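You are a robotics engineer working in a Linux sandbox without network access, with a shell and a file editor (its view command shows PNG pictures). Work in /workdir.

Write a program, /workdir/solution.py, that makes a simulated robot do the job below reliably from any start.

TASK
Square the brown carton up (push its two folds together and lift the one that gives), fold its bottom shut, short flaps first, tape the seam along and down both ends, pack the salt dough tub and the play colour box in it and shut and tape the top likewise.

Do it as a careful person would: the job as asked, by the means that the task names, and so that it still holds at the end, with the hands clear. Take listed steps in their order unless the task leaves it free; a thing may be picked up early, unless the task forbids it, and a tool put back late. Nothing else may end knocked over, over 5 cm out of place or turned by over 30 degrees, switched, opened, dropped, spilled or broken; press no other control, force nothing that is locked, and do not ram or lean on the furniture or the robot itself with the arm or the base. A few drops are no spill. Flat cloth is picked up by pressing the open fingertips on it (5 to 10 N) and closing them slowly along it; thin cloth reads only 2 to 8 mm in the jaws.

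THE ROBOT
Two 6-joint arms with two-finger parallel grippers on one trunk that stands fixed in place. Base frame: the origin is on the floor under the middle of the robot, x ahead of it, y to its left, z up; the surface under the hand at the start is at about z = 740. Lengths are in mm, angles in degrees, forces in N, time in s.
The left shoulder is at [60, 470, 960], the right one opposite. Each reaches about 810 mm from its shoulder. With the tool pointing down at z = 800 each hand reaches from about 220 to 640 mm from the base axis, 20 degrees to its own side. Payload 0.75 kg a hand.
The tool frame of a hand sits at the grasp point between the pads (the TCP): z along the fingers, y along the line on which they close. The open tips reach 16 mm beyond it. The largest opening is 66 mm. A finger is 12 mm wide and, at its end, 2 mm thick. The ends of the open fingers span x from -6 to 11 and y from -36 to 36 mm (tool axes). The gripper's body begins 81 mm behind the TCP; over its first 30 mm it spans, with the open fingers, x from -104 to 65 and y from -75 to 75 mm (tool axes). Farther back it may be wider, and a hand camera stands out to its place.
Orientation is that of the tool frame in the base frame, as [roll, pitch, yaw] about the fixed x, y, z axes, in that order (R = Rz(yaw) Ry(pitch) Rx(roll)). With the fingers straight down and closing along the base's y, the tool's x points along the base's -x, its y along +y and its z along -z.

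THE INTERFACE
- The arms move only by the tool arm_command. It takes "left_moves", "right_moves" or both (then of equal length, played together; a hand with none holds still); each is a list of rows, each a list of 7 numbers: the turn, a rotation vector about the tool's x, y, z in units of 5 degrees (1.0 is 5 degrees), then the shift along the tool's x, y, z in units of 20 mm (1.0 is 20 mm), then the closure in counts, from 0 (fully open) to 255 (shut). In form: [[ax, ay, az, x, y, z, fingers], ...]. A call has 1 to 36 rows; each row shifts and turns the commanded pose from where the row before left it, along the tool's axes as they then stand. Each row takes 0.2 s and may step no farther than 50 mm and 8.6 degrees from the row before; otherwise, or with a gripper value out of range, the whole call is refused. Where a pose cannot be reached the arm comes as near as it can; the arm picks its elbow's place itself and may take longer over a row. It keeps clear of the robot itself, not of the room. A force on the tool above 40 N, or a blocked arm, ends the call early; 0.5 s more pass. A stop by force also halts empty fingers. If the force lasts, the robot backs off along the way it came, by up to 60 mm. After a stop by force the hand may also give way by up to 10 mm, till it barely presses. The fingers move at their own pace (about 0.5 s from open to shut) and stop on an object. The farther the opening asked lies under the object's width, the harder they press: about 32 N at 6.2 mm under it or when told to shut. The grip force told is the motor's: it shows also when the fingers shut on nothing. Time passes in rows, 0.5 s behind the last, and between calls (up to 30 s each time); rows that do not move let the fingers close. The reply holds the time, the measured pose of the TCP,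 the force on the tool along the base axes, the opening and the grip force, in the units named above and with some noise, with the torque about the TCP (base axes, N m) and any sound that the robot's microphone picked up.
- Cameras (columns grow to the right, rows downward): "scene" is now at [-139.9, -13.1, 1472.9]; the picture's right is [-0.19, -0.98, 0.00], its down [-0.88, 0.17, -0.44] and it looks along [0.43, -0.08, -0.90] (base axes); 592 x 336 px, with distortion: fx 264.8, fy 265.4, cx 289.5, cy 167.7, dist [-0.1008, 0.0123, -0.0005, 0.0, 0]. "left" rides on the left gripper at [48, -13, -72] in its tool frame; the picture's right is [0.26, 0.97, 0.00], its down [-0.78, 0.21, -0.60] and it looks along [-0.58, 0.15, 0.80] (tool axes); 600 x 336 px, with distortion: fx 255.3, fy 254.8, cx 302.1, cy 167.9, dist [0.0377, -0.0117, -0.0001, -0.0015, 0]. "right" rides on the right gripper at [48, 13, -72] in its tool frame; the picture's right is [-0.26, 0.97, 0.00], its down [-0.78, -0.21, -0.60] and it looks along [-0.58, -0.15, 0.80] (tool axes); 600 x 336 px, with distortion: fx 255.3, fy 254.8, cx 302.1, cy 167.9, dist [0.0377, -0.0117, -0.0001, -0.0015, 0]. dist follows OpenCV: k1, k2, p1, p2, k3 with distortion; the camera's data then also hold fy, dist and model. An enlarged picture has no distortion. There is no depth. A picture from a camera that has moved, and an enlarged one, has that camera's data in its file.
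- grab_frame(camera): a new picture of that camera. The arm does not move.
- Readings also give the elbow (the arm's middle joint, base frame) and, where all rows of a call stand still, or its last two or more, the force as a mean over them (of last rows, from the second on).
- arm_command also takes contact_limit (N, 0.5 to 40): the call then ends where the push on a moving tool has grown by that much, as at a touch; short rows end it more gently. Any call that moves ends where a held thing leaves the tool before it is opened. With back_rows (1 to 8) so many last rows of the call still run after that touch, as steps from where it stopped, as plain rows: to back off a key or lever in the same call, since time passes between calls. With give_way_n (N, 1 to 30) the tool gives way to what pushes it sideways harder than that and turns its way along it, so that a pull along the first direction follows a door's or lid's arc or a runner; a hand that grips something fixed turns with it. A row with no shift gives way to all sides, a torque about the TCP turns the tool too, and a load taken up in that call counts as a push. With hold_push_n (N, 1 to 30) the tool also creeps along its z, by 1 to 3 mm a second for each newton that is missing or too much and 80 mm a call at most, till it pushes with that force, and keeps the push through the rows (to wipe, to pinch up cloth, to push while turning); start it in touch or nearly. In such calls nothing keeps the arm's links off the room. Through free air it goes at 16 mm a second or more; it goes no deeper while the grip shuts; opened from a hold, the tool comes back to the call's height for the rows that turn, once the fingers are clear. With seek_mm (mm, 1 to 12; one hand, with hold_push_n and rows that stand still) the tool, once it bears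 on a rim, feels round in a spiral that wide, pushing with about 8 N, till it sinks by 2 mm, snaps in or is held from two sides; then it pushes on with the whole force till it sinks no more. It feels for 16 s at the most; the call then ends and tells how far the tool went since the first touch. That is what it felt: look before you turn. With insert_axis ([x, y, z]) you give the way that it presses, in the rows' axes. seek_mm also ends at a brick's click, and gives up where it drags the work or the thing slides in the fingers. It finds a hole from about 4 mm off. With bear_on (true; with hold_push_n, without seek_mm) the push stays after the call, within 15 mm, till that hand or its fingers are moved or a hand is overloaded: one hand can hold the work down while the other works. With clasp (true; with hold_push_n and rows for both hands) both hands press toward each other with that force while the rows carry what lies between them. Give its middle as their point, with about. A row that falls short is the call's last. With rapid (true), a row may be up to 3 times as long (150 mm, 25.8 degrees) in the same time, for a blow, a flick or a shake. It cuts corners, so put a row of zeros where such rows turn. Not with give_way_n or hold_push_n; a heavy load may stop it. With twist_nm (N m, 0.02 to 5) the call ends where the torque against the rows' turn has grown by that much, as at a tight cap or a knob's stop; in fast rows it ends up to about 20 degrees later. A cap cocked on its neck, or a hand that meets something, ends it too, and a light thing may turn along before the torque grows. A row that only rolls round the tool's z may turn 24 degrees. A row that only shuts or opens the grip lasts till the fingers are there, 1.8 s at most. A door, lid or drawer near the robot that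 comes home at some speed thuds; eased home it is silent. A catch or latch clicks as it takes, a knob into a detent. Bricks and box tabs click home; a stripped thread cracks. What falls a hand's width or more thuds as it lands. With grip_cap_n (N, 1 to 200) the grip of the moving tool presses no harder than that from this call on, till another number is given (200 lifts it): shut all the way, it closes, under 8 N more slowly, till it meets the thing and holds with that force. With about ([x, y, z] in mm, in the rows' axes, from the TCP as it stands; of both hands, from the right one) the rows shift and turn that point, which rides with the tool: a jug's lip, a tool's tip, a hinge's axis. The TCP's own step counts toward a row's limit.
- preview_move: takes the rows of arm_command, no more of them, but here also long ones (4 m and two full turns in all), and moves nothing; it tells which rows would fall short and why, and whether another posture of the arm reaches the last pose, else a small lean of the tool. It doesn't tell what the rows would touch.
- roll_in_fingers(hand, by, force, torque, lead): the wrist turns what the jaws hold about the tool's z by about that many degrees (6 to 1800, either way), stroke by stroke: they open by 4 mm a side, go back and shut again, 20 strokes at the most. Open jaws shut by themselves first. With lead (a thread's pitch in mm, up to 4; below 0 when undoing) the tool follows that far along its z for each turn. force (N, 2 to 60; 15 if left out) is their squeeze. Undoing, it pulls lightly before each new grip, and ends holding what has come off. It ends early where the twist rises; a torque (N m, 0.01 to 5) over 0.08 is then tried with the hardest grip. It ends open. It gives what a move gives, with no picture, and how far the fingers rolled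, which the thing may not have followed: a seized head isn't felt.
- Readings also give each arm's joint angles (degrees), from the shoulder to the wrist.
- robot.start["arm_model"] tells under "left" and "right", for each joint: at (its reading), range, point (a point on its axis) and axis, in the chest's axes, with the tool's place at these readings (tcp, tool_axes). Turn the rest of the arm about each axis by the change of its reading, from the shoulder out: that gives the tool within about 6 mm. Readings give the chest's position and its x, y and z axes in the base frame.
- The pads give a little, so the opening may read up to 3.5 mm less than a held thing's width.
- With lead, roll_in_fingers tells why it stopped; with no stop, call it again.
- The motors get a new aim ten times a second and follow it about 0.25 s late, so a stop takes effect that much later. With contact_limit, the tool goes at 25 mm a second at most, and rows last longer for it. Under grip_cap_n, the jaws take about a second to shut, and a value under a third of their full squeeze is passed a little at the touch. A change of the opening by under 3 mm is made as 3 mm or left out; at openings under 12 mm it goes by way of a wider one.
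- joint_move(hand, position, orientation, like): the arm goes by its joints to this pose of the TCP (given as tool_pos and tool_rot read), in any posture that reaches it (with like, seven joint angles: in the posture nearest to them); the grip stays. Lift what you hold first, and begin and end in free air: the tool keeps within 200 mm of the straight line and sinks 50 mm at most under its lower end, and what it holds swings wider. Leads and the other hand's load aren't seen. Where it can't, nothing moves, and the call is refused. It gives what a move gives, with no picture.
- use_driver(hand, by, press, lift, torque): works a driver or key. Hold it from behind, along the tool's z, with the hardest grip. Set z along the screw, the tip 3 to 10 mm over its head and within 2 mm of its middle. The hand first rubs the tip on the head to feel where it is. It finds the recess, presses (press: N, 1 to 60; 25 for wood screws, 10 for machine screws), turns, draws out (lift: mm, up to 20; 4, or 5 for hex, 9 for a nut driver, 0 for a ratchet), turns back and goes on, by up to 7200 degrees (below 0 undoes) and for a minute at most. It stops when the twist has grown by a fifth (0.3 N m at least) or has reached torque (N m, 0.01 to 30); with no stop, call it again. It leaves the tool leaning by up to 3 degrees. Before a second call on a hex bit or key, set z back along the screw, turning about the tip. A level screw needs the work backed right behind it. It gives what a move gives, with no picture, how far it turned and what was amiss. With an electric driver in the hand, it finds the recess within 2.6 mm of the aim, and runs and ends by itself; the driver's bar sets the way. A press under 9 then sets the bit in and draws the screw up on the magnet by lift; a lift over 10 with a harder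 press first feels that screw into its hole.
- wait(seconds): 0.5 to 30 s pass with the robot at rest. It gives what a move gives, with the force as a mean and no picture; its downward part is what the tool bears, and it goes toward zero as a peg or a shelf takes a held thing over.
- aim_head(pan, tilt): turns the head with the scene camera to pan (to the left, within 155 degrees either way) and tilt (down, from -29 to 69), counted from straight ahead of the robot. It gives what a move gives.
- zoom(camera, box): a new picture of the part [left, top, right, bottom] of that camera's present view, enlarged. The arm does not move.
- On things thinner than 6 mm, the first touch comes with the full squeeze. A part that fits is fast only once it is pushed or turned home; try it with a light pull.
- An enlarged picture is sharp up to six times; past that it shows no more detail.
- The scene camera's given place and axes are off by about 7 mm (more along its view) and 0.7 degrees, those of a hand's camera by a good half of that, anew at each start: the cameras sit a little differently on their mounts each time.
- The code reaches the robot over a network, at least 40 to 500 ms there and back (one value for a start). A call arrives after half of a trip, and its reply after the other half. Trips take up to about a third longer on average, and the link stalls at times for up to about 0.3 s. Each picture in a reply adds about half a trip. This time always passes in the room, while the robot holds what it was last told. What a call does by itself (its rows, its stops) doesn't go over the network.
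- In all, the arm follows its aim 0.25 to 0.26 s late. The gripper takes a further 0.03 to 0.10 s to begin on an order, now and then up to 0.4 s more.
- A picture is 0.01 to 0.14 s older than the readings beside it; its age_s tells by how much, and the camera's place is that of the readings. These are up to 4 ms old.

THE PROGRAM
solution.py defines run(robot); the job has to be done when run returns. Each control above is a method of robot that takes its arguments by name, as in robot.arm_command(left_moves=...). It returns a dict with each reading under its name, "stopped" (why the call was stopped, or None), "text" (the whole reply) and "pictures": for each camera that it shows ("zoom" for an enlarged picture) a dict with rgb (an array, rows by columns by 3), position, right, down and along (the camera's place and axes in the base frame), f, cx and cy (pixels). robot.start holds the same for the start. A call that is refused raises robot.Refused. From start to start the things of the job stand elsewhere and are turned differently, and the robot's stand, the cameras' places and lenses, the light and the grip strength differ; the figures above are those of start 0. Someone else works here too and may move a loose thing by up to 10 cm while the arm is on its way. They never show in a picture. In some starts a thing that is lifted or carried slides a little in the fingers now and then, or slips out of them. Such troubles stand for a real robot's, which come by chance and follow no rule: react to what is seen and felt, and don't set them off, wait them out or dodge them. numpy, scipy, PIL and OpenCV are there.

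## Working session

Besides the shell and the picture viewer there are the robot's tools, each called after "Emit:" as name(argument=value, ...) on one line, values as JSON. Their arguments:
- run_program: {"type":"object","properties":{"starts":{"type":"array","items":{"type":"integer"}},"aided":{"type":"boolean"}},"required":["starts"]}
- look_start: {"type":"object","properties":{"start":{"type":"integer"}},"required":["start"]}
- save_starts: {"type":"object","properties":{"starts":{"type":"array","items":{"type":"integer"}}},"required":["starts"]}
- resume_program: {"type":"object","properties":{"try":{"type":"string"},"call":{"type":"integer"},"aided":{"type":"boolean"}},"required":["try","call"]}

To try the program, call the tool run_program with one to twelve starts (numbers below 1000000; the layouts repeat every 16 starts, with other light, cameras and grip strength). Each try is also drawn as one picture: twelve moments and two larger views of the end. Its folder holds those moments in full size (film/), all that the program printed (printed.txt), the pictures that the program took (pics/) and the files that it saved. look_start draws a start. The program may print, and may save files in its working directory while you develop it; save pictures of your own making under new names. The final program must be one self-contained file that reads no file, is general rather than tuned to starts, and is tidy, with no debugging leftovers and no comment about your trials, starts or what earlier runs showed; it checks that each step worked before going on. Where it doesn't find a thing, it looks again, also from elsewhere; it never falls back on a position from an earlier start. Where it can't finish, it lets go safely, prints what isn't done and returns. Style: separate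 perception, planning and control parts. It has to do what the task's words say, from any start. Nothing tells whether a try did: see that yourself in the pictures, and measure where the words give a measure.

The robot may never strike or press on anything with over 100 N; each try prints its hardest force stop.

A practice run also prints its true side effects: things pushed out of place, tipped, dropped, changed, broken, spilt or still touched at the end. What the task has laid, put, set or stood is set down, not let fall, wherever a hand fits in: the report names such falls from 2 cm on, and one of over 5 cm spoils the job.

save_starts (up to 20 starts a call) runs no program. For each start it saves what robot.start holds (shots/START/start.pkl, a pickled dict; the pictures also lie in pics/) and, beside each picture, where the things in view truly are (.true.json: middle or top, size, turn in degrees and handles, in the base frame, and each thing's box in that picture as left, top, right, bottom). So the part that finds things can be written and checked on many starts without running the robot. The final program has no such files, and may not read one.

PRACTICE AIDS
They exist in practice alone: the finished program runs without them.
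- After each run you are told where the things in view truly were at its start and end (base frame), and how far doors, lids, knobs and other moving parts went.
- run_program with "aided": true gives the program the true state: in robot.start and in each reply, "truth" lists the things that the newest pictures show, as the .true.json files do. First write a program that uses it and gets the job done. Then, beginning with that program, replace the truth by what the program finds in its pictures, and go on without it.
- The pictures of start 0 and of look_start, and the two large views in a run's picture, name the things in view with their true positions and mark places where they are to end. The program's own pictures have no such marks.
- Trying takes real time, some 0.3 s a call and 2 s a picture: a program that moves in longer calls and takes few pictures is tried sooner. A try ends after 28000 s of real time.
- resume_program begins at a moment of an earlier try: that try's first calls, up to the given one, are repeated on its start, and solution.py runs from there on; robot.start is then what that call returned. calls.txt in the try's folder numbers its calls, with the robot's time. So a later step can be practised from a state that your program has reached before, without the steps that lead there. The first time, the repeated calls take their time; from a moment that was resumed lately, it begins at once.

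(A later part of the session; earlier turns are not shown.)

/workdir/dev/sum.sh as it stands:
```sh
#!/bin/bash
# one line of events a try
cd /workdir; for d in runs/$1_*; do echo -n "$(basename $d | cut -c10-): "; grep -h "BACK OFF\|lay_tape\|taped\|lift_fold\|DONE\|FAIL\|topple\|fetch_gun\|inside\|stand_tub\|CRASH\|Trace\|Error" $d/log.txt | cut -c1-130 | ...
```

Emit:
run_program(starts=[439,455,456,440,434,425,426,427,428,430], aided=true)

```text
start 439: the program ran to its end; ended at 1153 s after 647 calls; force stops 0; side effects: none; picture: runs/173_start439/film.png
truly, at the start (base frame, mm): brown carton middle [486.0, -39.0, 742.0], turned -114.0 degrees; salt dough tub middle [358.0, 200.0, 771.0], turned 104.0 degrees; brown carton inside top [447.0, -22.0, 813.0], turned -114.0 degrees; play colour box middle [471.0, 240.0, 765.0], turned -55.0 degrees; brown carton back bottom flap middle [352.0, -132.0, 751.0], turned to 0.0 degrees (shut 90.0, open 0.0); brown carton back wall middle [428.0, -167.0, 751.0], turned to 178.0 degrees (shut 90.0, open 0.0); brown carton front bottom flap middle [409.0, -5.0, 742.0], turned to 0.0 degrees (shut 90.0, open 0.0); brown carton back top flap middle [505.0, -201.0, 751.0], turned to 0.0 degrees (shut 90.0, open 0.0); brown carton left bottom flap middle [425.0, 21.0, 748.0], turned to 0.0 degrees (shut 90.0, open 0.0); noodle die middle [378.0, 450.0, 747.0], turned 90.0 degrees; pin cap middle [473.0, 450.0, 749.0], turned 90.0 degrees; brown carton left wall middle [498.0, -12.0, 748.0], turned to 2.0 degrees (shut 90.0, open 0.0); press piston middle [578.0, 445.0, 777.0], turned 90.0 degrees; brown carton front top flap middle [562.0, -73.0, 742.0], turned to 0.0 degrees (shut 90.0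, open 0.0); brown carton left top flap middle [571.0, -44.0, 748.0], turned to 0.0 degrees (shut 90.0, open 0.0); star die middle [388.0, 540.0, 747.0], turned 90.0 degrees
truly, at the end (base frame, mm): brown carton middle [422.0, -60.0, 790.0], turned -46.0 degrees; noodle die middle [378.0, 450.0, 747.0], turned 90.0 degrees; brown carton right top flap middle [418.0, -161.0, 834.0], turned to 90.0 degrees (shut 90.0, open 0.0); brown carton back top flap middle [349.0, -139.0, 838.0], turned to 90.2 degrees (shut 90.0, open 0.0); pin cap middle [473.0, 450.0, 749.0], turned 90.0 degrees; brown carton back wall middle [323.0, -164.0, 790.0], turned to 92.4 degrees (shut 90.0, open 0.0); brown carton right wall middle [443.0, -185.0, 790.0], turned to 87.6 degrees (shut 90.0, open 0.0); red tape gun middle [531.0, -360.0, 769.0], turned 21.0 degrees; star die middle [388.0, 540.0, 747.0], turned 90.0 degrees; lever knob middle [483.0, 540.0, 757.0], turned 90.0 degrees; press piston middle [578.0, 445.0, 777.0], turned 90.0 degrees; brown carton front top flap middle [397.0, -85.0, 838.0], turned to 90.3 degrees (shut 90.0, open 0.0); brown carton left top flap middle [328.0, -64.0, 834.0], turned to 90.0 degrees (shut 90.0, open 0.0); press barrel middle [588.0, 535.0, 775.0], turned 90.0 degrees; brown carton left wall middle [302.0, -39.0, 790.0], turned to 87.6 degrees (shut 90.0, open 0.0)
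truly, parts that move: brown carton back bottom flap turns from 90 (shut) to 0 (open) degrees: 0 at the start, -11.1 to 90.4 on the way, 90 at the end; brown carton back wall turns from 90 (shut) to 0 (open) degrees: 178 at the start, 45 to 178 on the way, 92.4 at the end; brown carton front bottom flap turns from 90 (shut) to 0 (open) degrees: 0 at the start, -1.5 to 90.4 on the way, 90 at the end; brown carton back top flap turns from 90 (shut) to 0 (open) degrees: 0 at the start, -1.3 to 90.4 on the way, 90.2 at the end; brown carton left bottom flap turns from 90 (shut) to 0 (open) degrees: 0 at the start, -0.9 to 99.6 on the way, 89.7 at the end; brown carton left wall turns from 90 (shut) to 0 (open) degrees: 2 at the start, 2 to 135 on the way, 87.6 at the end; brown carton front top flap turns from 90 (shut) to 0 (open) degrees: 0 at the start, -2.6 to 90.4 on the way, 90.3 at the end; brown carton left top flap turns from 90 (shut) to 0 (open) degrees: 0 at the start, -0.8 to 94.1 on the way, 90 at the end

start 455: the program ran to its end; ended at 1104 s after 652 calls; force stops 0; side effects: none; picture: runs/173_start455/film.png
truly, at the start (base frame, mm): salt dough tub middle [358.0, 200.0, 771.0], turned 104.0 degrees; brown carton inside top [447.0, -22.0, 813.0], turned -114.0 degrees; play colour box middle [471.0, 240.0, 765.0], turned -55.0 degrees; brown carton back wall middle [428.0, -167.0, 751.0], turned to 178.0 degrees (shut 90.0, open 0.0); brown carton back bottom flap middle [352.0, -132.0, 751.0], turned to 0.0 degrees (shut 90.0, open 0.0); brown carton back top flap middle [505.0, -201.0, 751.0], turned to 0.0 degrees (shut 90.0, open 0.0); brown carton front bottom flap middle [409.0, -5.0, 742.0], turned to 0.0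 degrees (shut 90.0, open 0.0); brown carton left wall middle [498.0, -12.0, 748.0], turned to 2.0 degrees (shut 90.0, open 0.0); brown carton left bottom flap middle [425.0, 21.0, 748.0], turned to 0.0 degrees (shut 90.0, open 0.0); brown carton front top flap middle [562.0, -73.0, 742.0], turned to 0.0 degrees (shut 90.0, open 0.0); brown carton left top flap middle [571.0, -44.0, 748.0], turned to 0.0 degrees (shut 90.0, open 0.0); red tape gun middle [527.0, -363.0, 769.0], turned 17.0 degrees; carton leaflet middle [729.0, 11.0, 873.0], turned -78.0 degrees; noodle die middle [378.0, 450.0, 747.0], turned 90.0 degrees; pin cap middle [473.0, 450.0, 749.0], turned 90.0 degrees
truly, at the end (base frame, mm): brown carton middle [416.0, -64.0, 790.0], turned -48.0 degrees; noodle die middle [378.0, 450.0, 747.0], turned 90.0 degrees; brown carton right top flap middle [408.0, -164.0, 834.0], turned to 91.0 degrees (shut 90.0, open 0.0); brown carton back top flap middle [340.0, -140.0, 838.0], turned to 90.1 degrees (shut 90.0, open 0.0); pin cap middle [473.0, 450.0, 749.0], turned 90.0 degrees; brown carton right wall middle [432.0, -190.0, 790.0], turned to 87.7 degrees (shut 90.0, open 0.0); brown carton back wall middle [313.0, -163.0, 790.0], turned to 92.3 degrees (shut 90.0, open 0.0); red tape gun middle [524.0, -366.0, 769.0], turned 18.0 degrees; star die middle [388.0, 540.0, 747.0], turned 90.0 degrees; lever knob middle [483.0, 540.0, 757.0], turned 90.0 degrees; brown carton front top flap middle [390.0, -87.0, 838.0], turned to 90.3 degrees (shut 90.0, open 0.0); press piston middle [578.0, 445.0, 777.0], turned 90.0 degrees; brown carton left top flap middle [322.0, -63.0, 834.0], turned to 90.0 degrees (shut 90.0, open 0.0); press barrel middle [588.0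, 535.0, 775.0], turned 90.0 degrees; brown carton left wall middle [297.0, -38.0, 790.0], turned to 87.7 degrees (shut 90.0, open 0.0)
truly, parts that move: brown carton back wall turns from 90 (shut) to 0 (open) degrees: 178 at the start, 45 to 178 on the way, 92.3 at the end; brown carton back bottom flap turns from 90 (shut) to 0 (open) degrees: 0 at the start, -6.8 to 90.4 on the way, 90 at the end; brown carton back top flap turns from 90 (shut) to 0 (open) degrees: 0 at the start, -2.6 to 90.4 on the way, 90.1 at the end; brown carton front bottom flap turns from 90 (shut) to 0 (open) degrees: 0 at the start, -5 to 90.4 on the way, 90 at the end; brown carton left wall turns from 90 (shut) to 0 (open) degrees: 2 at the start, 2 to 135 on the way, 87.7 at the end; brown carton left bottom flap turns from 90 (shut) to 0 (open) degrees: 0 at the start, -1.3 to 97.6 on the way, 89.7 at the end; brown carton front top flap turns from 90 (shut) to 0 (open) degrees: 0 at the start, -1.4 to 90.4 on the way, 90.3 at the end; brown carton left top flap turns from 90 (shut) to 0 (open) degrees: 0 at the start, -1.2 to 91 on the way, 90 at the end

start 456: the program ran to its end; ended at 1151 s after 608 calls; force stops 0; side effects: none; picture: runs/173_start456/film.png
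truly, at the start (base frame, mm): brown carton middle [482.0, -61.0, 742.0], turned -67.0 degrees; salt dough tub middle [392.0, 213.0, 771.0], turned 165.0 degrees; brown carton inside top [444.0, -77.0, 813.0], turned -67.0 degrees; play colour box middle [493.0, 262.0, 765.0], turned 35.0 degrees; brown carton left bottom flap middle [397.0, -63.0, 748.0], turned to 0.0 degrees (shut 90.0, open 0.0); brown carton front bottom flap middle [405.0, -93.0, 742.0], turned to 0.0 degrees (shut 90.0, open 0.0); brown carton back bottom flap middle [459.0, -222.0, 751.0], turned to 0.0 degrees (shut 90.0, open 0.0); brown carton left wall middle [471.0, -33.0, 748.0], turned to 2.0 degrees (shut 90.0, open 0.0); brown carton back wall middle [536.0, -190.0, 751.0], turned to 178.0 degrees (shut 90.0, open 0.0); brown carton left top flap middle [545.0, -2.0, 748.0], turned to 0.0 degrees (shut 90.0, open 0.0); noodle die middle [378.0, 350.0, 747.0], turned 90.0 degrees; brown carton front top flap middle [560.0, -29.0, 742.0], turned to 0.0 degrees (shut 90.0, open 0.0); brown carton back top flap middle [614.0, -158.0, 751.0], turned to 0.0 degrees (shut 90.0, open 0.0); pin cap middle [473.0, 350.0, 749.0], turned 90.0 degrees; star die middle [388.0, 440.0, 747.0], turned 90.0 degrees; red tape gun middle [517.0, -432.0, 769.0], turned -4.0 degrees
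truly, at the end (base frame, mm): brown carton middle [419.0, -65.0, 790.0], turned -46.0 degrees; noodle die middle [378.0, 350.0, 747.0], turned 90.0 degrees; star die middle [388.0, 440.0, 747.0], turned 90.0 degrees; pin cap middle [473.0, 350.0, 749.0], turned 90.0 degrees; brown carton right top flap middle [413.0, -166.0, 834.0], turned to 90.0 degrees (shut 90.0, open 0.0); brown carton back top flap middle [344.0, -144.0, 838.0], turned to 90.1 degrees (shut 90.0, open 0.0); lever knob middle [483.0, 440.0, 757.0], turned 90.0 degrees; brown carton back wall middle [318.0, -168.0, 790.0], turned to 92.3 degrees (shut 90.0, open 0.0); brown carton right wall middle [439.0, -190.0, 790.0], turned to 87.7 degrees (shut 90.0, open 0.0); red tape gun middle [520.0, -428.0, 769.0], turned -5.0 degrees; press piston middle [578.0, 345.0, 777.0], turned 90.0 degrees; brown carton front top flap middle [393.0, -90.0, 838.0], turned to 90.3 degrees (shut 90.0, open 0.0); press barrel middle [588.0, 435.0, 775.0], turned 90.0 degrees; brown carton left top flap middle [324.0, -68.0, 834.0], turned to 90.0 degrees (shut 90.0, open 0.0); press stand middle [536.0, 565.0, 837.0], turned -90.0 degrees; brown carton left wall middle [298.0, -43.0, 790.0], turned to 87.7 degrees (shut 90.0, open 0.0)
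truly, parts that move: brown carton left bottom flap turns from 90 (shut) to 0 (open) degrees: 0 at the start, -1 to 96.5 on the way, 89.7 at the end; brown carton front bottom flap turns from 90 (shut) to 0 (open) degrees: 0 at the start, -4 to 90.4 on the way, 90 at the end; brown carton back bottom flap turns from 90 (shut) to 0 (open) degrees: 0 at the start, -5.4 to 90.4 on the way, 90 at the end; brown carton left wall turns from 90 (shut) to 0 (open) degrees: 2 at the start, 2 to 135 on the way, 87.7 at the end; brown carton back wall turns from 90 (shut) to 0 (open) degrees: 178 at the start, 45 to 178 on the way, 92.3 at the end; brown carton left top flap turns from 90 (shut) to 0 (open) degrees: 0 at the start, -1.6 to 96 on the way, 90 at the end; brown carton front top flap turns from 90 (shut) to 0 (open) degrees: 0 at the start, -1.8 to 90.4 on the way, 90.3 at the end; brown carton back top flap turns from 90 (shut) to 0 (open) degrees: 0 at the start, -2 to 90.3 on the way, 90.1 at the end

start 440: the program ran to its end; ended at 923 s after 595 calls; force stops 0; side effects: none; picture: runs/173_start440/film.png
truly, at the start (base frame, mm): salt dough tub middle [392.0, 213.0, 771.0], turned 165.0 degrees; brown carton inside top [444.0, -77.0, 813.0], turned -67.0 degrees; play colour box middle [493.0, 262.0, 765.0], turned 35.0 degrees; catch dish middle [378.0, 690.0, 751.0], turned 90.0 degrees; pivot pin middle [493.0, 695.0, 780.0], turned 90.0 degrees; brown carton left bottom flap middle [397.0, -63.0, 748.0], turned to 0.0 degrees (shut 90.0, open 0.0); brown carton front bottom flap middle [405.0, -93.0, 742.0], turned to 0.0 degrees (shut 90.0, open 0.0); pin block middle [493.0, 695.0, 762.0], turned -90.0 degrees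; brown carton back bottom flap middle [459.0, -222.0, 751.0], turned to 0.0 degrees (shut 90.0, open 0.0); press lever middle [506.0, 775.0, 756.0], turned -86.0 degrees; brown carton left wall middle [471.0, -33.0, 748.0], turned to 2.0 degrees (shut 90.0, open 0.0); brown carton back wall middle [536.0, -190.0, 751.0], turned to 178.0 degrees (shut 90.0, open 0.0); brown carton left top flap middle [545.0, -2.0, 748.0], turned to 0.0 degrees (shut 90.0, open 0.0); press stand middle [536.0, 565.0, 837.0], turned -90.0 degrees; brown carton front top flap middle [560.0, -29.0, 742.0], turned to 0.0 degrees (shut 90.0, open 0.0); brown carton back top flap middle [614.0, -158.0, 751.0], turned to 0.0 degrees (shut 90.0, open 0.0)
truly, at the end (base frame, mm): brown carton middle [414.0, -63.0, 790.0], turned -46.0 degrees; noodle die middle [378.0, 350.0, 747.0], turned 90.0 degrees; star die middle [388.0, 440.0, 747.0], turned 90.0 degrees; pin cap middle [473.0, 350.0, 749.0], turned 90.0 degrees; brown carton right top flap middle [409.0, -163.0, 834.0], turned to 90.7 degrees (shut 90.0, open 0.0); brown carton back top flap middle [339.0, -141.0, 838.0], turned to 90.2 degrees (shut 90.0, open 0.0); lever knob middle [483.0, 440.0, 757.0], turned 90.0 degrees; brown carton back wall middle [314.0, -166.0, 790.0], turned to 92.0 degrees (shut 90.0, open 0.0); brown carton right wall middle [434.0, -188.0, 790.0], turned to 88.0 degrees (shut 90.0, open 0.0); red tape gun middle [519.0, -431.0, 769.0], turned -5.0 degrees; press piston middle [578.0, 345.0, 777.0], turned 90.0 degrees; press barrel middle [588.0, 435.0, 775.0], turned 90.0 degrees; brown carton front top flap middle [388.0, -88.0, 838.0], turned to 90.3 degrees (shut 90.0, open 0.0); brown carton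 left top flap middle [319.0, -66.0, 834.0], turned to 90.0 degrees (shut 90.0, open 0.0); press stand middle [536.0, 565.0, 837.0], turned -90.0 degrees; brown carton left wall middle [293.0, -41.0, 790.0], turned to 88.0 degrees (shut 90.0, open 0.0)
truly, parts that move: brown carton left bottom flap turns from 90 (shut) to 0 (open) degrees: 0 at the start, -1.9 to 100.9 on the way, 89.7 at the end; brown carton front bottom flap turns from 90 (shut) to 0 (open) degrees: 0 at the start, -2.9 to 90.4 on the way, 90 at the end; brown carton back bottom flap turns from 90 (shut) to 0 (open) degrees: 0 at the start, -7.4 to 90.4 on the way, 90 at the end; brown carton left wall turns from 90 (shut) to 0 (open) degrees: 2 at the start, 2 to 135 on the way, 88 at the end; brown carton back wall turns from 90 (shut) to 0 (open) degrees: 178 at the start, 45 to 178 on the way, 92 at the end; brown carton left top flap turns from 90 (shut) to 0 (open) degrees: 0 at the start, -1.6 to 93.3 on the way, 90 at the end; brown carton front top flap turns from 90 (shut) to 0 (open) degrees: 0 at the start, -2.9 to 90.4 on the way, 90.3 at the end; brown carton back top flap turns from 90 (shut) to 0 (open) degrees: 0 at the start, -1.1 to 90.4 on the way, 90.2 at the end

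start 434: the program ran to its end; ended at 1118 s after 628 calls; force stops 0; side effects: none; picture: runs/173_start434/film.png
truly, at the start (base frame, mm): brown carton middle [456.0, -76.0, 742.0], turned -106.0 degrees; salt dough tub middle [374.0, 152.0, 771.0], turned -129.0 degrees; brown carton inside top [416.0, -64.0, 813.0], turned -106.0 degrees; play colour box middle [578.0, 174.0, 765.0], turned 20.0 degrees; brown carton back bottom flap middle [336.0, -187.0, 751.0], turned to 0.0 degrees (shut 90.0, open 0.0); brown carton front bottom flap middle [376.0, -53.0, 742.0], turned to 0.0 degrees (shut 90.0, open 0.0); brown carton left bottom flap middle [388.0, -25.0, 748.0], turned to 0.0 degrees (shut 90.0, open 0.0); brown carton back wall middle [417.0, -210.0, 751.0], turned to 178.0 degrees (shut 90.0, open 0.0); brown carton left wall middle [465.0, -47.0, 748.0], turned to 2.0 degrees (shut 90.0, open 0.0); brown carton back top flap middle [497.0, -234.0, 751.0], turned to 0.0 degrees (shut 90.0, open 0.0); brown carton front top flap middle [537.0, -99.0, 742.0], turned to 0.0 degrees (shut 90.0, open 0.0); brown carton left top flap middle [541.0, -69.0, 748.0], turned to 0.0 degrees (shut 90.0, open 0.0); noodle die middle [378.0, 400.0, 747.0], turned 90.0 degrees; pin cap middle [473.0, 400.0, 749.0], turned 90.0 degrees; press piston middle [578.0, 395.0, 777.0], turned 90.0 degrees; red tape gun middle [526.0, -353.0, 769.0], turned 10.0 degrees
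truly, at the end (base frame, mm): brown carton middle [419.0, -69.0, 790.0], turned -48.0 degrees; noodle die middle [378.0, 400.0, 747.0], turned 90.0 degrees; pin cap middle [473.0, 400.0, 749.0], turned 90.0 degrees; star die middle [388.0, 490.0, 747.0], turned 90.0 degrees; brown carton right top flap middle [412.0, -169.0, 834.0], turned to 90.0 degrees (shut 90.0, open 0.0); brown carton back top flap middle [343.0, -146.0, 838.0], turned to 90.2 degrees (shut 90.0, open 0.0); brown carton back wall middle [317.0, -169.0, 790.0], turned to 92.4 degrees (shut 90.0, open 0.0); brown carton right wall middle [437.0, -195.0, 790.0], turned to 87.6 degrees (shut 90.0, open 0.0); lever knob middle [483.0, 490.0, 757.0], turned 90.0 degrees; red tape gun middle [533.0, -358.0, 769.0], turned 4.0 degrees; press piston middle [578.0, 395.0, 777.0], turned 90.0 degrees; brown carton front top flap middle [393.0, -93.0, 838.0], turned to 90.3 degrees (shut 90.0, open 0.0); press barrel middle [588.0, 485.0, 775.0], turned 90.0 degrees; brown carton left top flap middle [325.0, -69.0, 834.0], turned to 90.0 degrees (shut 90.0, open 0.0); brown carton left wall middle [300.0, -44.0, 790.0], turned to 87.6 degrees (shut 90.0, open 0.0); press stand middle [536.0, 615.0, 837.0], turned -90.0 degrees
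truly, parts that move: brown carton back bottom flap turns from 90 (shut) to 0 (open) degrees: 0 at the start, -11.1 to 90.3 on the way, 90 at the end; brown carton front bottom flap turns from 90 (shut) to 0 (open) degrees: 0 at the start, -1.5 to 90.4 on the way, 90 at the end; brown carton left bottom flap turns from 90 (shut) to 0 (open) degrees: 0 at the start, -0.6 to 101.3 on the way, 89.7 at the end; brown carton back wall turns from 90 (shut) to 0 (open) degrees: 178 at the start, 45 to 178 on the way, 92.4 at the end; brown carton left wall turns from 90 (shut) to 0 (open) degrees: 2 at the start, 2 to 135 on the way, 87.6 at the end; brown carton back top flap turns from 90 (shut) to 0 (open) degrees: 0 at the start, -1.8 to 90.4 on the way, 90.2 at the end; brown carton front top flap turns from 90 (shut) to 0 (open) degrees: 0 at the start, -0.4 to 90.3 on the way, 90.3 at the end; brown carton left top flap turns from 90 (shut) to 0 (open) degrees: 0 at the start, -0.2 to 97.1 on the way, 90 at the end

start 425: the program ran to its end; ended at 1015 s after 618 calls; force stops 0; side effects: none; picture: runs/173_start425/film.png
truly, at the start (base frame, mm): brown carton middle [283.0, -87.0, 742.0], turned -88.0 degrees; salt dough tub middle [347.0, 111.0, 771.0], turned 157.0 degrees; brown carton inside top [241.0, -89.0, 813.0], turned -88.0 degrees; play colour box middle [456.0, 36.0, 765.0], turned -143.0 degrees; brown carton back top flap middle [372.0, -224.0, 751.0], turned to 0.0 degrees (shut 90.0, open 0.0); brown carton back wall middle [289.0, -227.0, 751.0], turned to 178.0 degrees (shut 90.0, open 0.0); brown carton front top flap middle [367.0, -84.0, 742.0], turned to 0.0 degrees (shut 90.0, open 0.0); brown carton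 left top flap middle [362.0, -54.0, 748.0], turned to 0.0 degrees (shut 90.0, open 0.0); brown carton left wall middle [282.0, -57.0, 748.0], turned to 2.0 degrees (shut 90.0, open 0.0); brown carton back bottom flap middle [205.0, -230.0, 751.0], turned to 0.0 degrees (shut 90.0, open 0.0); pin cap middle [373.0, 250.0, 749.0], turned 90.0 degrees; noodle die middle [278.0, 250.0, 747.0], turned 90.0 degrees; carton leaflet middle [645.0, -233.0, 873.0], turned -90.0 degrees; press piston middle [478.0, 245.0, 777.0], turned 90.0 degrees; brown carton left bottom flap middle [202.0, -60.0, 748.0], turned to 0.0 degrees (shut 90.0, open 0.0); lever knob middle [383.0, 340.0, 757.0], turned 90.0 degrees
truly, at the end (base frame, mm): brown carton middle [403.0, -64.0, 790.0], turned -48.0 degrees; lever knob middle [383.0, 340.0, 757.0], turned 90.0 degrees; star die middle [288.0, 340.0, 747.0], turned 90.0 degrees; pin cap middle [373.0, 250.0, 749.0], turned 90.0 degrees; press barrel middle [488.0, 335.0, 775.0], turned 90.0 degrees; noodle die middle [278.0, 250.0, 747.0], turned 90.0 degrees; press stand middle [436.0, 465.0, 837.0], turned -90.0 degrees; press piston middle [478.0, 245.0, 777.0], turned 90.0 degrees; brown carton right top flap middle [394.0, -164.0, 834.0], turned to 90.8 degrees (shut 90.0, open 0.0); brown carton back top flap middle [326.0, -140.0, 838.0], turned to 90.2 degrees (shut 90.0, open 0.0); brown carton right wall middle [419.0, -190.0, 790.0], turned to 87.7 degrees (shut 90.0, open 0.0); brown carton back wall middle [300.0, -164.0, 790.0], turned to 92.3 degrees (shut 90.0, open 0.0); red tape gun middle [446.0, -596.0, 769.0], turned 9.0 degrees; pivot pin middle [393.0, 595.0, 780.0], turned 90.0 degrees; pin block middle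 [393.0, 595.0, 762.0], turned -90.0 degrees; brown carton front top flap middle [377.0, -88.0, 838.0], turned to 90.3 degrees (shut 90.0, open 0.0)
truly, parts that move: brown carton back top flap turns from 90 (shut) to 0 (open) degrees: 0 at the start, -2 to 90.4 on the way, 90.2 at the end; brown carton back wall turns from 90 (shut) to 0 (open) degrees: 178 at the start, 45 to 178 on the way, 92.3 at the end; brown carton front top flap turns from 90 (shut) to 0 (open) degrees: 0 at the start, -1.8 to 90.4 on the way, 90.3 at the end; brown carton left top flap turns from 90 (shut) to 0 (open) degrees: 0 at the start, -1.3 to 90 on the way, 90 at the end; brown carton left wall turns from 90 (shut) to 0 (open) degrees: 2 at the start, 2 to 135 on the way, 87.7 at the end; brown carton back bottom flap turns from 90 (shut) to 0 (open) degrees: 0 at the start, -10.3 to 90.4 on the way, 90 at the end; brown carton left bottom flap turns from 90 (shut) to 0 (open) degrees: 0 at the start, -0.8 to 100.7 on the way, 89.7 at the end; brown carton front bottom flap turns from 90 (shut) to 0 (open) degrees: 0 at the start, 0 to 90.4 on the way, 90 at the end

start 426: the program ran to its end; ended at 967 s after 619 calls; force stops 0; side effects: none; picture: runs/173_start426/film.png
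truly, at the start (base frame, mm): brown carton middle [365.0, -69.0, 742.0], turned -111.0 degrees; salt dough tub middle [327.0, 167.0, 771.0], turned 158.0 degrees; brown carton inside top [326.0, -54.0, 813.0], turned -111.0 degrees; play colour box middle [461.0, 174.0, 765.0], turned 99.0 degrees; brown carton left wall middle [376.0, -41.0, 748.0], turned to 2.0 degrees (shut 90.0, open 0.0); brown carton left bottom flap middle [301.0, -12.0, 748.0], turned to 0.0 degrees (shut 90.0, open 0.0); brown carton back wall middle [315.0, -199.0, 751.0], turned to 178.0 degrees (shut 90.0, open 0.0); brown carton front bottom flap middle [287.0, -39.0, 742.0], turned to 0.0 degrees (shut 90.0, open 0.0); brown carton left top flap middle [451.0, -69.0, 748.0], turned to 0.0 degrees (shut 90.0, open 0.0); brown carton front top flap middle [443.0, -99.0, 742.0], turned to 0.0 degrees (shut 90.0, open 0.0); brown carton back bottom flap middle [237.0, -169.0, 751.0], turned to 0.0 degrees (shut 90.0, open 0.0); brown carton back top flap middle [393.0, -230.0, 751.0], turned to 0.0 degrees (shut 90.0, open 0.0); noodle die middle [278.0, 400.0, 747.0], turned 90.0 degrees; red tape gun middle [417.0, -396.0, 769.0], turned 27.0 degrees; pin cap middle [373.0, 400.0, 749.0], turned 90.0 degrees; press piston middle [478.0, 395.0, 777.0], turned 90.0 degrees
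truly, at the end (base frame, mm): brown carton middle [396.0, -61.0, 790.0], turned -47.0 degrees; red tape gun middle [428.0, -391.0, 769.0], turned 27.0 degrees; noodle die middle [278.0, 400.0, 747.0], turned 90.0 degrees; pin cap middle [373.0, 400.0, 749.0], turned 90.0 degrees; press piston middle [478.0, 395.0, 777.0], turned 90.0 degrees; lever knob middle [383.0, 490.0, 757.0], turned 90.0 degrees; brown carton right top flap middle [388.0, -161.0, 834.0], turned to 90.9 degrees (shut 90.0, open 0.0); star die middle [288.0, 490.0, 747.0], turned 90.0 degrees; brown carton back top flap middle [320.0, -138.0, 838.0], turned to 90.2 degrees (shut 90.0, open 0.0); brown carton right wall middle [413.0, -187.0, 790.0], turned to 87.8 degrees (shut 90.0, open 0.0); press barrel middle [488.0, 485.0, 775.0], turned 90.0 degrees; brown carton back wall middle [293.0, -162.0, 790.0], turned to 92.2 degrees (shut 90.0, open 0.0); brown carton front top flap middle [369.0, -85.0, 838.0], turned to 90.3 degrees (shut 90.0, open 0.0); press stand middle [436.0, 615.0, 837.0], turned -90.0 degrees; brown carton left top flap middle [301.0, -62.0, 834.0], turned to 90.0 degrees (shut 90.0, open 0.0); dough press leaflet middle [697.0, 425.0, 873.0], turned -90.0 degrees
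truly, parts that move: brown carton left wall turns from 90 (shut) to 0 (open) degrees: 2 at the start, 2 to 135 on the way, 87.8 at the end; brown carton left bottom flap turns from 90 (shut) to 0 (open) degrees: 0 at the start, -0.6 to 105.3 on the way, 89.7 at the end; brown carton back wall turns from 90 (shut) to 0 (open) degrees: 178 at the start, 45 to 178 on the way, 92.2 at the end; brown carton front bottom flap turns from 90 (shut) to 0 (open) degrees: 0 at the start, -1.7 to 90.4 on the way, 90 at the end; brown carton left top flap turns from 90 (shut) to 0 (open) degrees: 0 at the start, -1.1 to 90 on the way, 90 at the end; brown carton front top flap turns from 90 (shut) to 0 (open) degrees: 0 at the start, -0.6 to 90.4 on the way, 90.3 at the end; brown carton back bottom flap turns from 90 (shut) to 0 (open) degrees: 0 at the start, -11.3 to 90.4 on the way, 90 at the end; brown carton back top flap turns from 90 (shut) to 0 (open) degrees: 0 at the start, -1.8 to 90.4 on the way, 90.2 at the end

start 427: the program ran to its end; ended at 1329 s after 645 calls; force stops 0; side effects: none; picture: runs/173_start427/film.png
truly, at the start (base frame, mm): brown carton middle [403.0, -195.0, 742.0], turned -90.0 degrees; salt dough tub middle [414.0, 79.0, 771.0], turned 88.0 degrees; brown carton inside top [361.0, -195.0, 813.0], turned -90.0 degrees; play colour box middle [519.0, -40.0, 765.0], turned -175.0 degrees; brown carton back wall middle [403.0, -335.0, 751.0], turned to 178.0 degrees (shut 90.0, open 0.0); brown carton back top flap middle [487.0, -335.0, 751.0], turned to 0.0 degrees (shut 90.0, open 0.0); brown carton back bottom flap middle [319.0, -335.0, 751.0], turned to 0.0 degrees (shut 90.0, open 0.0); noodle die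 middle [328.0, 250.0, 747.0], turned 90.0 degrees; brown carton left wall middle [403.0, -165.0, 748.0], turned to 2.0 degrees (shut 90.0, open 0.0); brown carton front top flap middle [487.0, -195.0, 742.0], turned to 0.0 degrees (shut 90.0, open 0.0); pin cap middle [423.0, 250.0, 749.0], turned 90.0 degrees; brown carton front bottom flap middle [319.0, -195.0, 742.0], turned to 0.0 degrees (shut 90.0, open 0.0); brown carton left top flap middle [483.0, -165.0, 748.0], turned to 0.0 degrees (shut 90.0, open 0.0); brown carton left bottom flap middle [323.0, -165.0, 748.0], turned to 0.0 degrees (shut 90.0, open 0.0); press piston middle [528.0, 245.0, 777.0], turned 90.0 degrees; red tape gun middle [442.0, -571.0, 769.0], turned 10.0 degrees
truly, at the end (base frame, mm): brown carton middle [396.0, -66.0, 790.0], turned -46.0 degrees; star die middle [338.0, 340.0, 747.0], turned 90.0 degrees; lever knob middle [433.0, 340.0, 757.0], turned 90.0 degrees; noodle die middle [328.0, 250.0, 747.0], turned 90.0 degrees; pin cap middle [423.0, 250.0, 749.0], turned 90.0 degrees; brown carton right top flap middle [390.0, -166.0, 834.0], turned to 90.0 degrees (shut 90.0, open 0.0); brown carton back top flap middle [321.0, -144.0, 838.0], turned to 90.1 degrees (shut 90.0, open 0.0); press barrel middle [538.0, 335.0, 775.0], turned 90.0 degrees; press stand middle [486.0, 465.0, 837.0], turned -90.0 degrees; brown carton right wall middle [416.0, -191.0, 790.0], turned to 88.2 degrees (shut 90.0, open 0.0); red tape gun middle [443.0, -568.0, 769.0], turned 9.0 degrees; brown carton back wall middle [295.0, -168.0, 790.0], turned to 91.8 degrees (shut 90.0, open 0.0); press piston middle [528.0, 245.0, 777.0], turned 90.0 degrees; pivot pin middle [443.0, 595.0, 780.0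], turned 90.0 degrees; brown carton front top flap middle [370.0, -91.0, 838.0], turned to 90.3 degrees (shut 90.0, open 0.0); catch dish middle [328.0, 590.0, 751.0], turned 90.0 degrees
truly, parts that move: brown carton back wall turns from 90 (shut) to 0 (open) degrees: 178 at the start, 45 to 178 on the way, 91.8 at the end; brown carton back top flap turns from 90 (shut) to 0 (open) degrees: 0 at the start, -1 to 90.3 on the way, 90.1 at the end; brown carton back bottom flap turns from 90 (shut) to 0 (open) degrees: 0 at the start, -10.2 to 90.4 on the way, 90 at the end; brown carton left wall turns from 90 (shut) to 0 (open) degrees: 2 at the start, 2 to 135 on the way, 88.2 at the end; brown carton front top flap turns from 90 (shut) to 0 (open) degrees: 0 at the start, -2.3 to 90.3 on the way, 90.3 at the end; brown carton front bottom flap turns from 90 (shut) to 0 (open) degrees: 0 at the start, -1.8 to 90.4 on the way, 90 at the end; brown carton left top flap turns from 90 (shut) to 0 (open) degrees: 0 at the start, -1.4 to 95 on the way, 90 at the end; brown carton left bottom flap turns from 90 (shut) to 0 (open) degrees: 0 at the start, -0.9 to 97.9 on the way, 89.7 at the end

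start 428: the program ran to its end; ended at 937 s after 615 calls; force stops 0; side effects: none; picture: runs/173_start428/film.png
truly, at the start (base frame, mm): brown carton middle [403.0, 5.0, 742.0], turned -90.0 degrees; salt dough tub middle [442.0, 196.0, 771.0], turned 13.0 degrees; brown carton inside top [361.0, 5.0, 813.0], turned -90.0 degrees; play colour box middle [466.0, 296.0, 765.0], turned -91.0 degrees; brown carton back bottom flap middle [319.0, -135.0, 751.0], turned to 0.0 degrees (shut 90.0, open 0.0); brown carton back wall middle [403.0, -135.0, 751.0], turned to 178.0 degrees (shut 90.0, open 0.0); brown carton front bottom flap middle [319.0, 5.0, 742.0], turned to 0.0 degrees (shut 90.0, open 0.0); brown carton left bottom flap middle [323.0, 35.0, 748.0], turned to 0.0 degrees (shut 90.0, open 0.0); brown carton left wall middle [403.0, 35.0, 748.0], turned to 2.0 degrees (shut 90.0, open 0.0); brown carton back top flap middle [487.0, -135.0, 751.0], turned to 0.0 degrees (shut 90.0, open 0.0); brown carton front top flap middle [487.0, 5.0, 742.0], turned to 0.0 degrees (shut 90.0, open 0.0); brown carton left top flap middle [483.0, 35.0, 748.0], turned to 0.0 degrees (shut 90.0, open 0.0); red tape gun middle [442.0, -371.0, 769.0], turned 10.0 degrees; noodle die middle [328.0, 450.0, 747.0], turned 90.0 degrees; pin cap middle [423.0, 450.0, 749.0], turned 90.0 degrees; carton leaflet middle [767.0, -65.0, 873.0], turned -90.0 degrees
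truly, at the end (base frame, mm): brown carton middle [397.0, -66.0, 790.0], turned -47.0 degrees; red tape gun middle [454.0, -373.0, 769.0], turned 1.0 degrees; noodle die middle [328.0, 450.0, 747.0], turned 90.0 degrees; pin cap middle [423.0, 450.0, 749.0], turned 90.0 degrees; brown carton right top flap middle [391.0, -166.0, 834.0], turned to 90.0 degrees (shut 90.0, open 0.0); brown carton back top flap middle [321.0, -143.0, 838.0], turned to 90.1 degrees (shut 90.0, open 0.0); brown carton right wall middle [416.0, -191.0, 790.0], turned to 88.0 degrees (shut 90.0, open 0.0); brown carton back wall middle [295.0, -168.0, 790.0], turned to 92.0 degrees (shut 90.0, open 0.0); star die middle [338.0, 540.0, 747.0], turned 90.0 degrees; press piston middle [528.0, 445.0, 777.0], turned 90.0 degrees; lever knob middle [433.0, 540.0, 757.0], turned 90.0 degrees; brown carton front top flap middle [371.0, -91.0, 838.0], turned to 90.3 degrees (shut 90.0, open 0.0); press barrel middle [538.0, 535.0, 775.0], turned 90.0 degrees; brown carton left top flap middle [302.0, -68.0, 834.0], turned to 90.0 degrees (shut 90.0, open 0.0); brown carton left wall middle [277.0, -42.0, 790.0], turned to 88.0 degrees (shut 90.0, open 0.0); press stand middle [486.0, 665.0, 837.0], turned -90.0 degrees
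truly, parts that move: brown carton back bottom flap turns from 90 (shut) to 0 (open) degrees: 0 at the start, -10.7 to 90.4 on the way, 90 at the end; brown carton back wall turns from 90 (shut) to 0 (open) degrees: 178 at the start, 45 to 178 on the way, 92 at the end; brown carton front bottom flap turns from 90 (shut) to 0 (open) degrees: 0 at the start, 0 to 90.4 on the way, 90 at the end; brown carton left bottom flap turns from 90 (shut) to 0 (open) degrees: 0 at the start, -0.6 to 96.4 on the way, 89.7 at the end; brown carton left wall turns from 90 (shut) to 0 (open) degrees: 2 at the start, 2 to 135 on the way, 88 at the end; brown carton back top flap turns from 90 (shut) to 0 (open) degrees: 0 at the start, -2.7 to 90.3 on the way, 90.1 at the end; brown carton front top flap turns from 90 (shut) to 0 (open) degrees: 0 at the start, -3.6 to 90.4 on the way, 90.3 at the end; brown carton left top flap turns from 90 (shut) to 0 (open) degrees: 0 at the start, -1 to 91 on the way, 90 at the end

start 430: the program ran to its end; ended at 1191 s after 645 calls; force stops 0; side effects: none; picture: runs/173_start430/film.png
truly, at the start (base frame, mm): brown carton middle [482.0, -152.0, 742.0], turned -139.0 degrees; salt dough tub middle [338.0, 45.0, 771.0], turned -177.0 degrees; brown carton inside top [455.0, -121.0, 813.0], turned -139.0 degrees; play colour box middle [340.0, 219.0, 765.0], turned -21.0 degrees; brown carton back bottom flap middle [321.0, -180.0, 751.0], turned to 0.0 degrees (shut 90.0, open 0.0); brown carton back wall middle [376.0, -244.0, 751.0], turned to 178.0 degrees (shut 90.0, open 0.0); brown carton front bottom flap middle [427.0, -89.0, 742.0], turned to 0.0 degrees (shut 90.0, open 0.0); brown carton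 left bottom flap middle [453.0, -72.0, 748.0], turned to 0.0 degrees (shut 90.0, open 0.0); brown carton left wall middle [505.0, -133.0, 748.0], turned to 2.0 degrees (shut 90.0, open 0.0); brown carton back top flap middle [431.0, -307.0, 751.0], turned to 0.0 degrees (shut 90.0, open 0.0); noodle die middle [328.0, 350.0, 747.0], turned 90.0 degrees; pin cap middle [423.0, 350.0, 749.0], turned 90.0 degrees; brown carton front top flap middle [537.0, -216.0, 742.0], turned to 0.0 degrees (shut 90.0, open 0.0); brown carton left top flap middle [557.0, -193.0, 748.0], turned to 0.0 degrees (shut 90.0, open 0.0); press piston middle [528.0, 345.0, 777.0], turned 90.0 degrees; star die middle [338.0, 440.0, 747.0], turned 90.0 degrees
truly, at the end (base frame, mm): brown carton middle [391.0, -68.0, 790.0], turned -46.0 degrees; noodle die middle [328.0, 350.0, 747.0], turned 90.0 degrees; pin cap middle [423.0, 350.0, 749.0], turned 90.0 degrees; star die middle [338.0, 440.0, 747.0], turned 90.0 degrees; lever knob middle [433.0, 440.0, 757.0], turned 90.0 degrees; red tape gun middle [471.0, -437.0, 769.0], turned -4.0 degrees; brown carton right top flap middle [387.0, -168.0, 834.0], turned to 90.0 degrees (shut 90.0, open 0.0); brown carton back top flap middle [317.0, -147.0, 838.0], turned to 90.2 degrees (shut 90.0, open 0.0); press piston middle [528.0, 345.0, 777.0], turned 90.0 degrees; brown carton right wall middle [412.0, -193.0, 790.0], turned to 87.7 degrees (shut 90.0, open 0.0); brown carton back wall middle [292.0, -172.0, 790.0], turned to 92.3 degrees (shut 90.0, open 0.0); press barrel middle [538.0, 435.0, 775.0], turned 90.0 degrees; brown carton front top flap middle [366.0, -93.0, 838.0], turned to 90.3 degrees (shut 90.0, open 0.0); press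 stand middle [486.0, 565.0, 837.0], turned -90.0 degrees; brown carton left top flap middle [296.0, -71.0, 834.0], turned to 90.0 degrees (shut 90.0, open 0.0); brown carton left wall middle [271.0, -47.0, 790.0], turned to 87.7 degrees (shut 90.0, open 0.0)
truly, parts that move: brown carton back bottom flap turns from 90 (shut) to 0 (open) degrees: 0 at the start, -9.7 to 90.3 on the way, 90 at the end; brown carton back wall turns from 90 (shut) to 0 (open) degrees: 178 at the start, 45 to 178 on the way, 92.3 at the end; brown carton front bottom flap turns from 90 (shut) to 0 (open) degrees: 0 at the start, -1.7 to 90.4 on the way, 90 at the end; brown carton left bottom flap turns from 90 (shut) to 0 (open) degrees: 0 at the start, -0.7 to 100.2 on the way, 89.7 at the end; brown carton left wall turns from 90 (shut) to 0 (open) degrees: 2 at the start, 2 to 135 on the way, 87.7 at the end; brown carton back top flap turns from 90 (shut) to 0 (open) degrees: 0 at the start, -3 to 90.3 on the way, 90.2 at the end; brown carton front top flap turns from 90 (shut) to 0 (open) degrees: 0 at the start, -2 to 90.3 on the way, 90.3 at the end; brown carton left top flap turns from 90 (shut) to 0 (open) degrees: 0 at the start, -0.6 to 90.6 on the way, 90 at the end
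```

```bash
cd /workdir && dev/sum.sh 173 2>&1 | cut -c1-220 | head -80; cat dev/final.sh
```

```text
425: 139 LF 2 6.1 -> up;318 LT True;seam 0.359;near 0.25;far 0.255;seam 0.018;in True;in True;597 LT True;seam 0.364;near 0.194;far 0.227;DONE 1015.4;

426: 133 LF 2 6.1 -> up;247 BACK OFF ('take_gun:2167', ('stopped in row 5 (right hand): the held thing left the tool; the commanded pose is now the;321 LT True;seam 0.356;near 0.301;far 0.207;seam 0.008;in True;in True;5

427: 158 LF 2 6.1 -> up;320 LT True;seam 0.343;near 0.493;far 0.328;seam 0.008;in True;in True;624 LT True;seam 0.33;near 0.204;far 0.384;DONE 1328.9;

428: 65 BACK OFF ('check_hold:1716', ('the salt dough tub is not in the hand',));119 LF 2 6.1 -> up;280 LT True;seam 0.394;near 0.406;far 0.392;seam 0.028;in True;in True;594 LT True;seam 0.387;near 0.331;far 0.318;DONE 

430: 155 LF 2 6.1 -> up;327 LT True;seam 0.359;near 0.358;far 0.398;seam 0.007;in True;in True;624 LT True;seam 0.361;near 0.228;far 0.401;DONE 1190.6;

434: 140 LF 2 6.1 -> up;300 LT True;seam 0.352;near 0.383;far 0.414;seam 0.016;394 BACK OFF ('seize:1705', ("stopped in row 8 (left hand): the force on the tool changed by as much as was asked; the comm;in False;in True;

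439: 144 LF 2 6.1 -> up;311 LT True;seam 0.381;near 0.454;far 0.395;seam 0.017;in True;in True;626 LT True;seam 0.35;near 0.38;far 0.265;DONE 1153.0;

440: 123 LF 2 6.1 -> up;287 LT True;seam 0.353;near 0.392;far 0.424;seam 0.004;in True;in True;574 LT True;seam 0.349;near 0.243;far 0.391;DONE 922.6;

455: 131 LF 2 6.1 -> up;309 LT True;seam 0.365;near 0.513;far 0.319;seam 0.011;in True;in True;631 LT True;seam 0.363;near 0.381;far 0.308;DONE 1104.2;

456: 119 LF 2 6.1 -> up;303 LT True;seam 0.357;near 0.486;far 0.335;seam 0.01;in True;in True;587 LT True;seam 0.338;near 0.351;far 0.331;DONE 1151.0;

#!/bin/bash
cd /workdir; cat src/a_base.py src/d_things.py src/c_calibration.py src/e_sight.py $(ls src/f_*.py 2>/dev/null) src/g_plan.py src/b_control.py src/h_job.py src/z_run.py > solution.py; python3 -m pyflakes solution.py; python3 -m py_compile solution.py; wc -l solution.py
```

```bash
cd /workdir && dev/sum.sh 173 2>&1 | grep -E "^(426|434|428)" | cut -c1-700; dev/final.sh; python3 dev/unused.py; awk 'length>120' solution.py | head; cp solution.py bak/solution_174.py
```

```text
426: 133 LF 2 6.1 -> up;247 BACK OFF ('take_gun:2167', ('stopped in row 5 (right hand): the held thing left the tool; the commanded pose is now the;321 LT True;seam 0.356;near 0.301;far 0.207;seam 0.008;in True;in True;598 LT True;seam 0.35;near 0.217;far 0.218;DONE 967.0;
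428: 65 BACK OFF ('check_hold:1716', ('the salt dough tub is not in the hand',));119 LF 2 6.1 -> up;280 LT True;seam 0.394;near 0.406;far 0.392;seam 0.028;in True;in True;594 LT True;seam 0.387;near 0.331;far 0.318;DONE 937.2;
434: 140 LF 2 6.1 -> up;300 LT True;seam 0.352;near 0.383;far 0.414;seam 0.016;394 BACK OFF ('seize:1705', ("stopped in row 8 (left hand): the force on the tool changed by as much as was asked; the comm;in False;in True;in True;607 LT True;seam 0.347;near 0.321;far 0.281;DONE 1118.2;
2490 solution.py
def run
def __call__
def __mul__
def __add__
def __sub__
undefined set()
no doc: []
python3.13: No module named pyflakes
```

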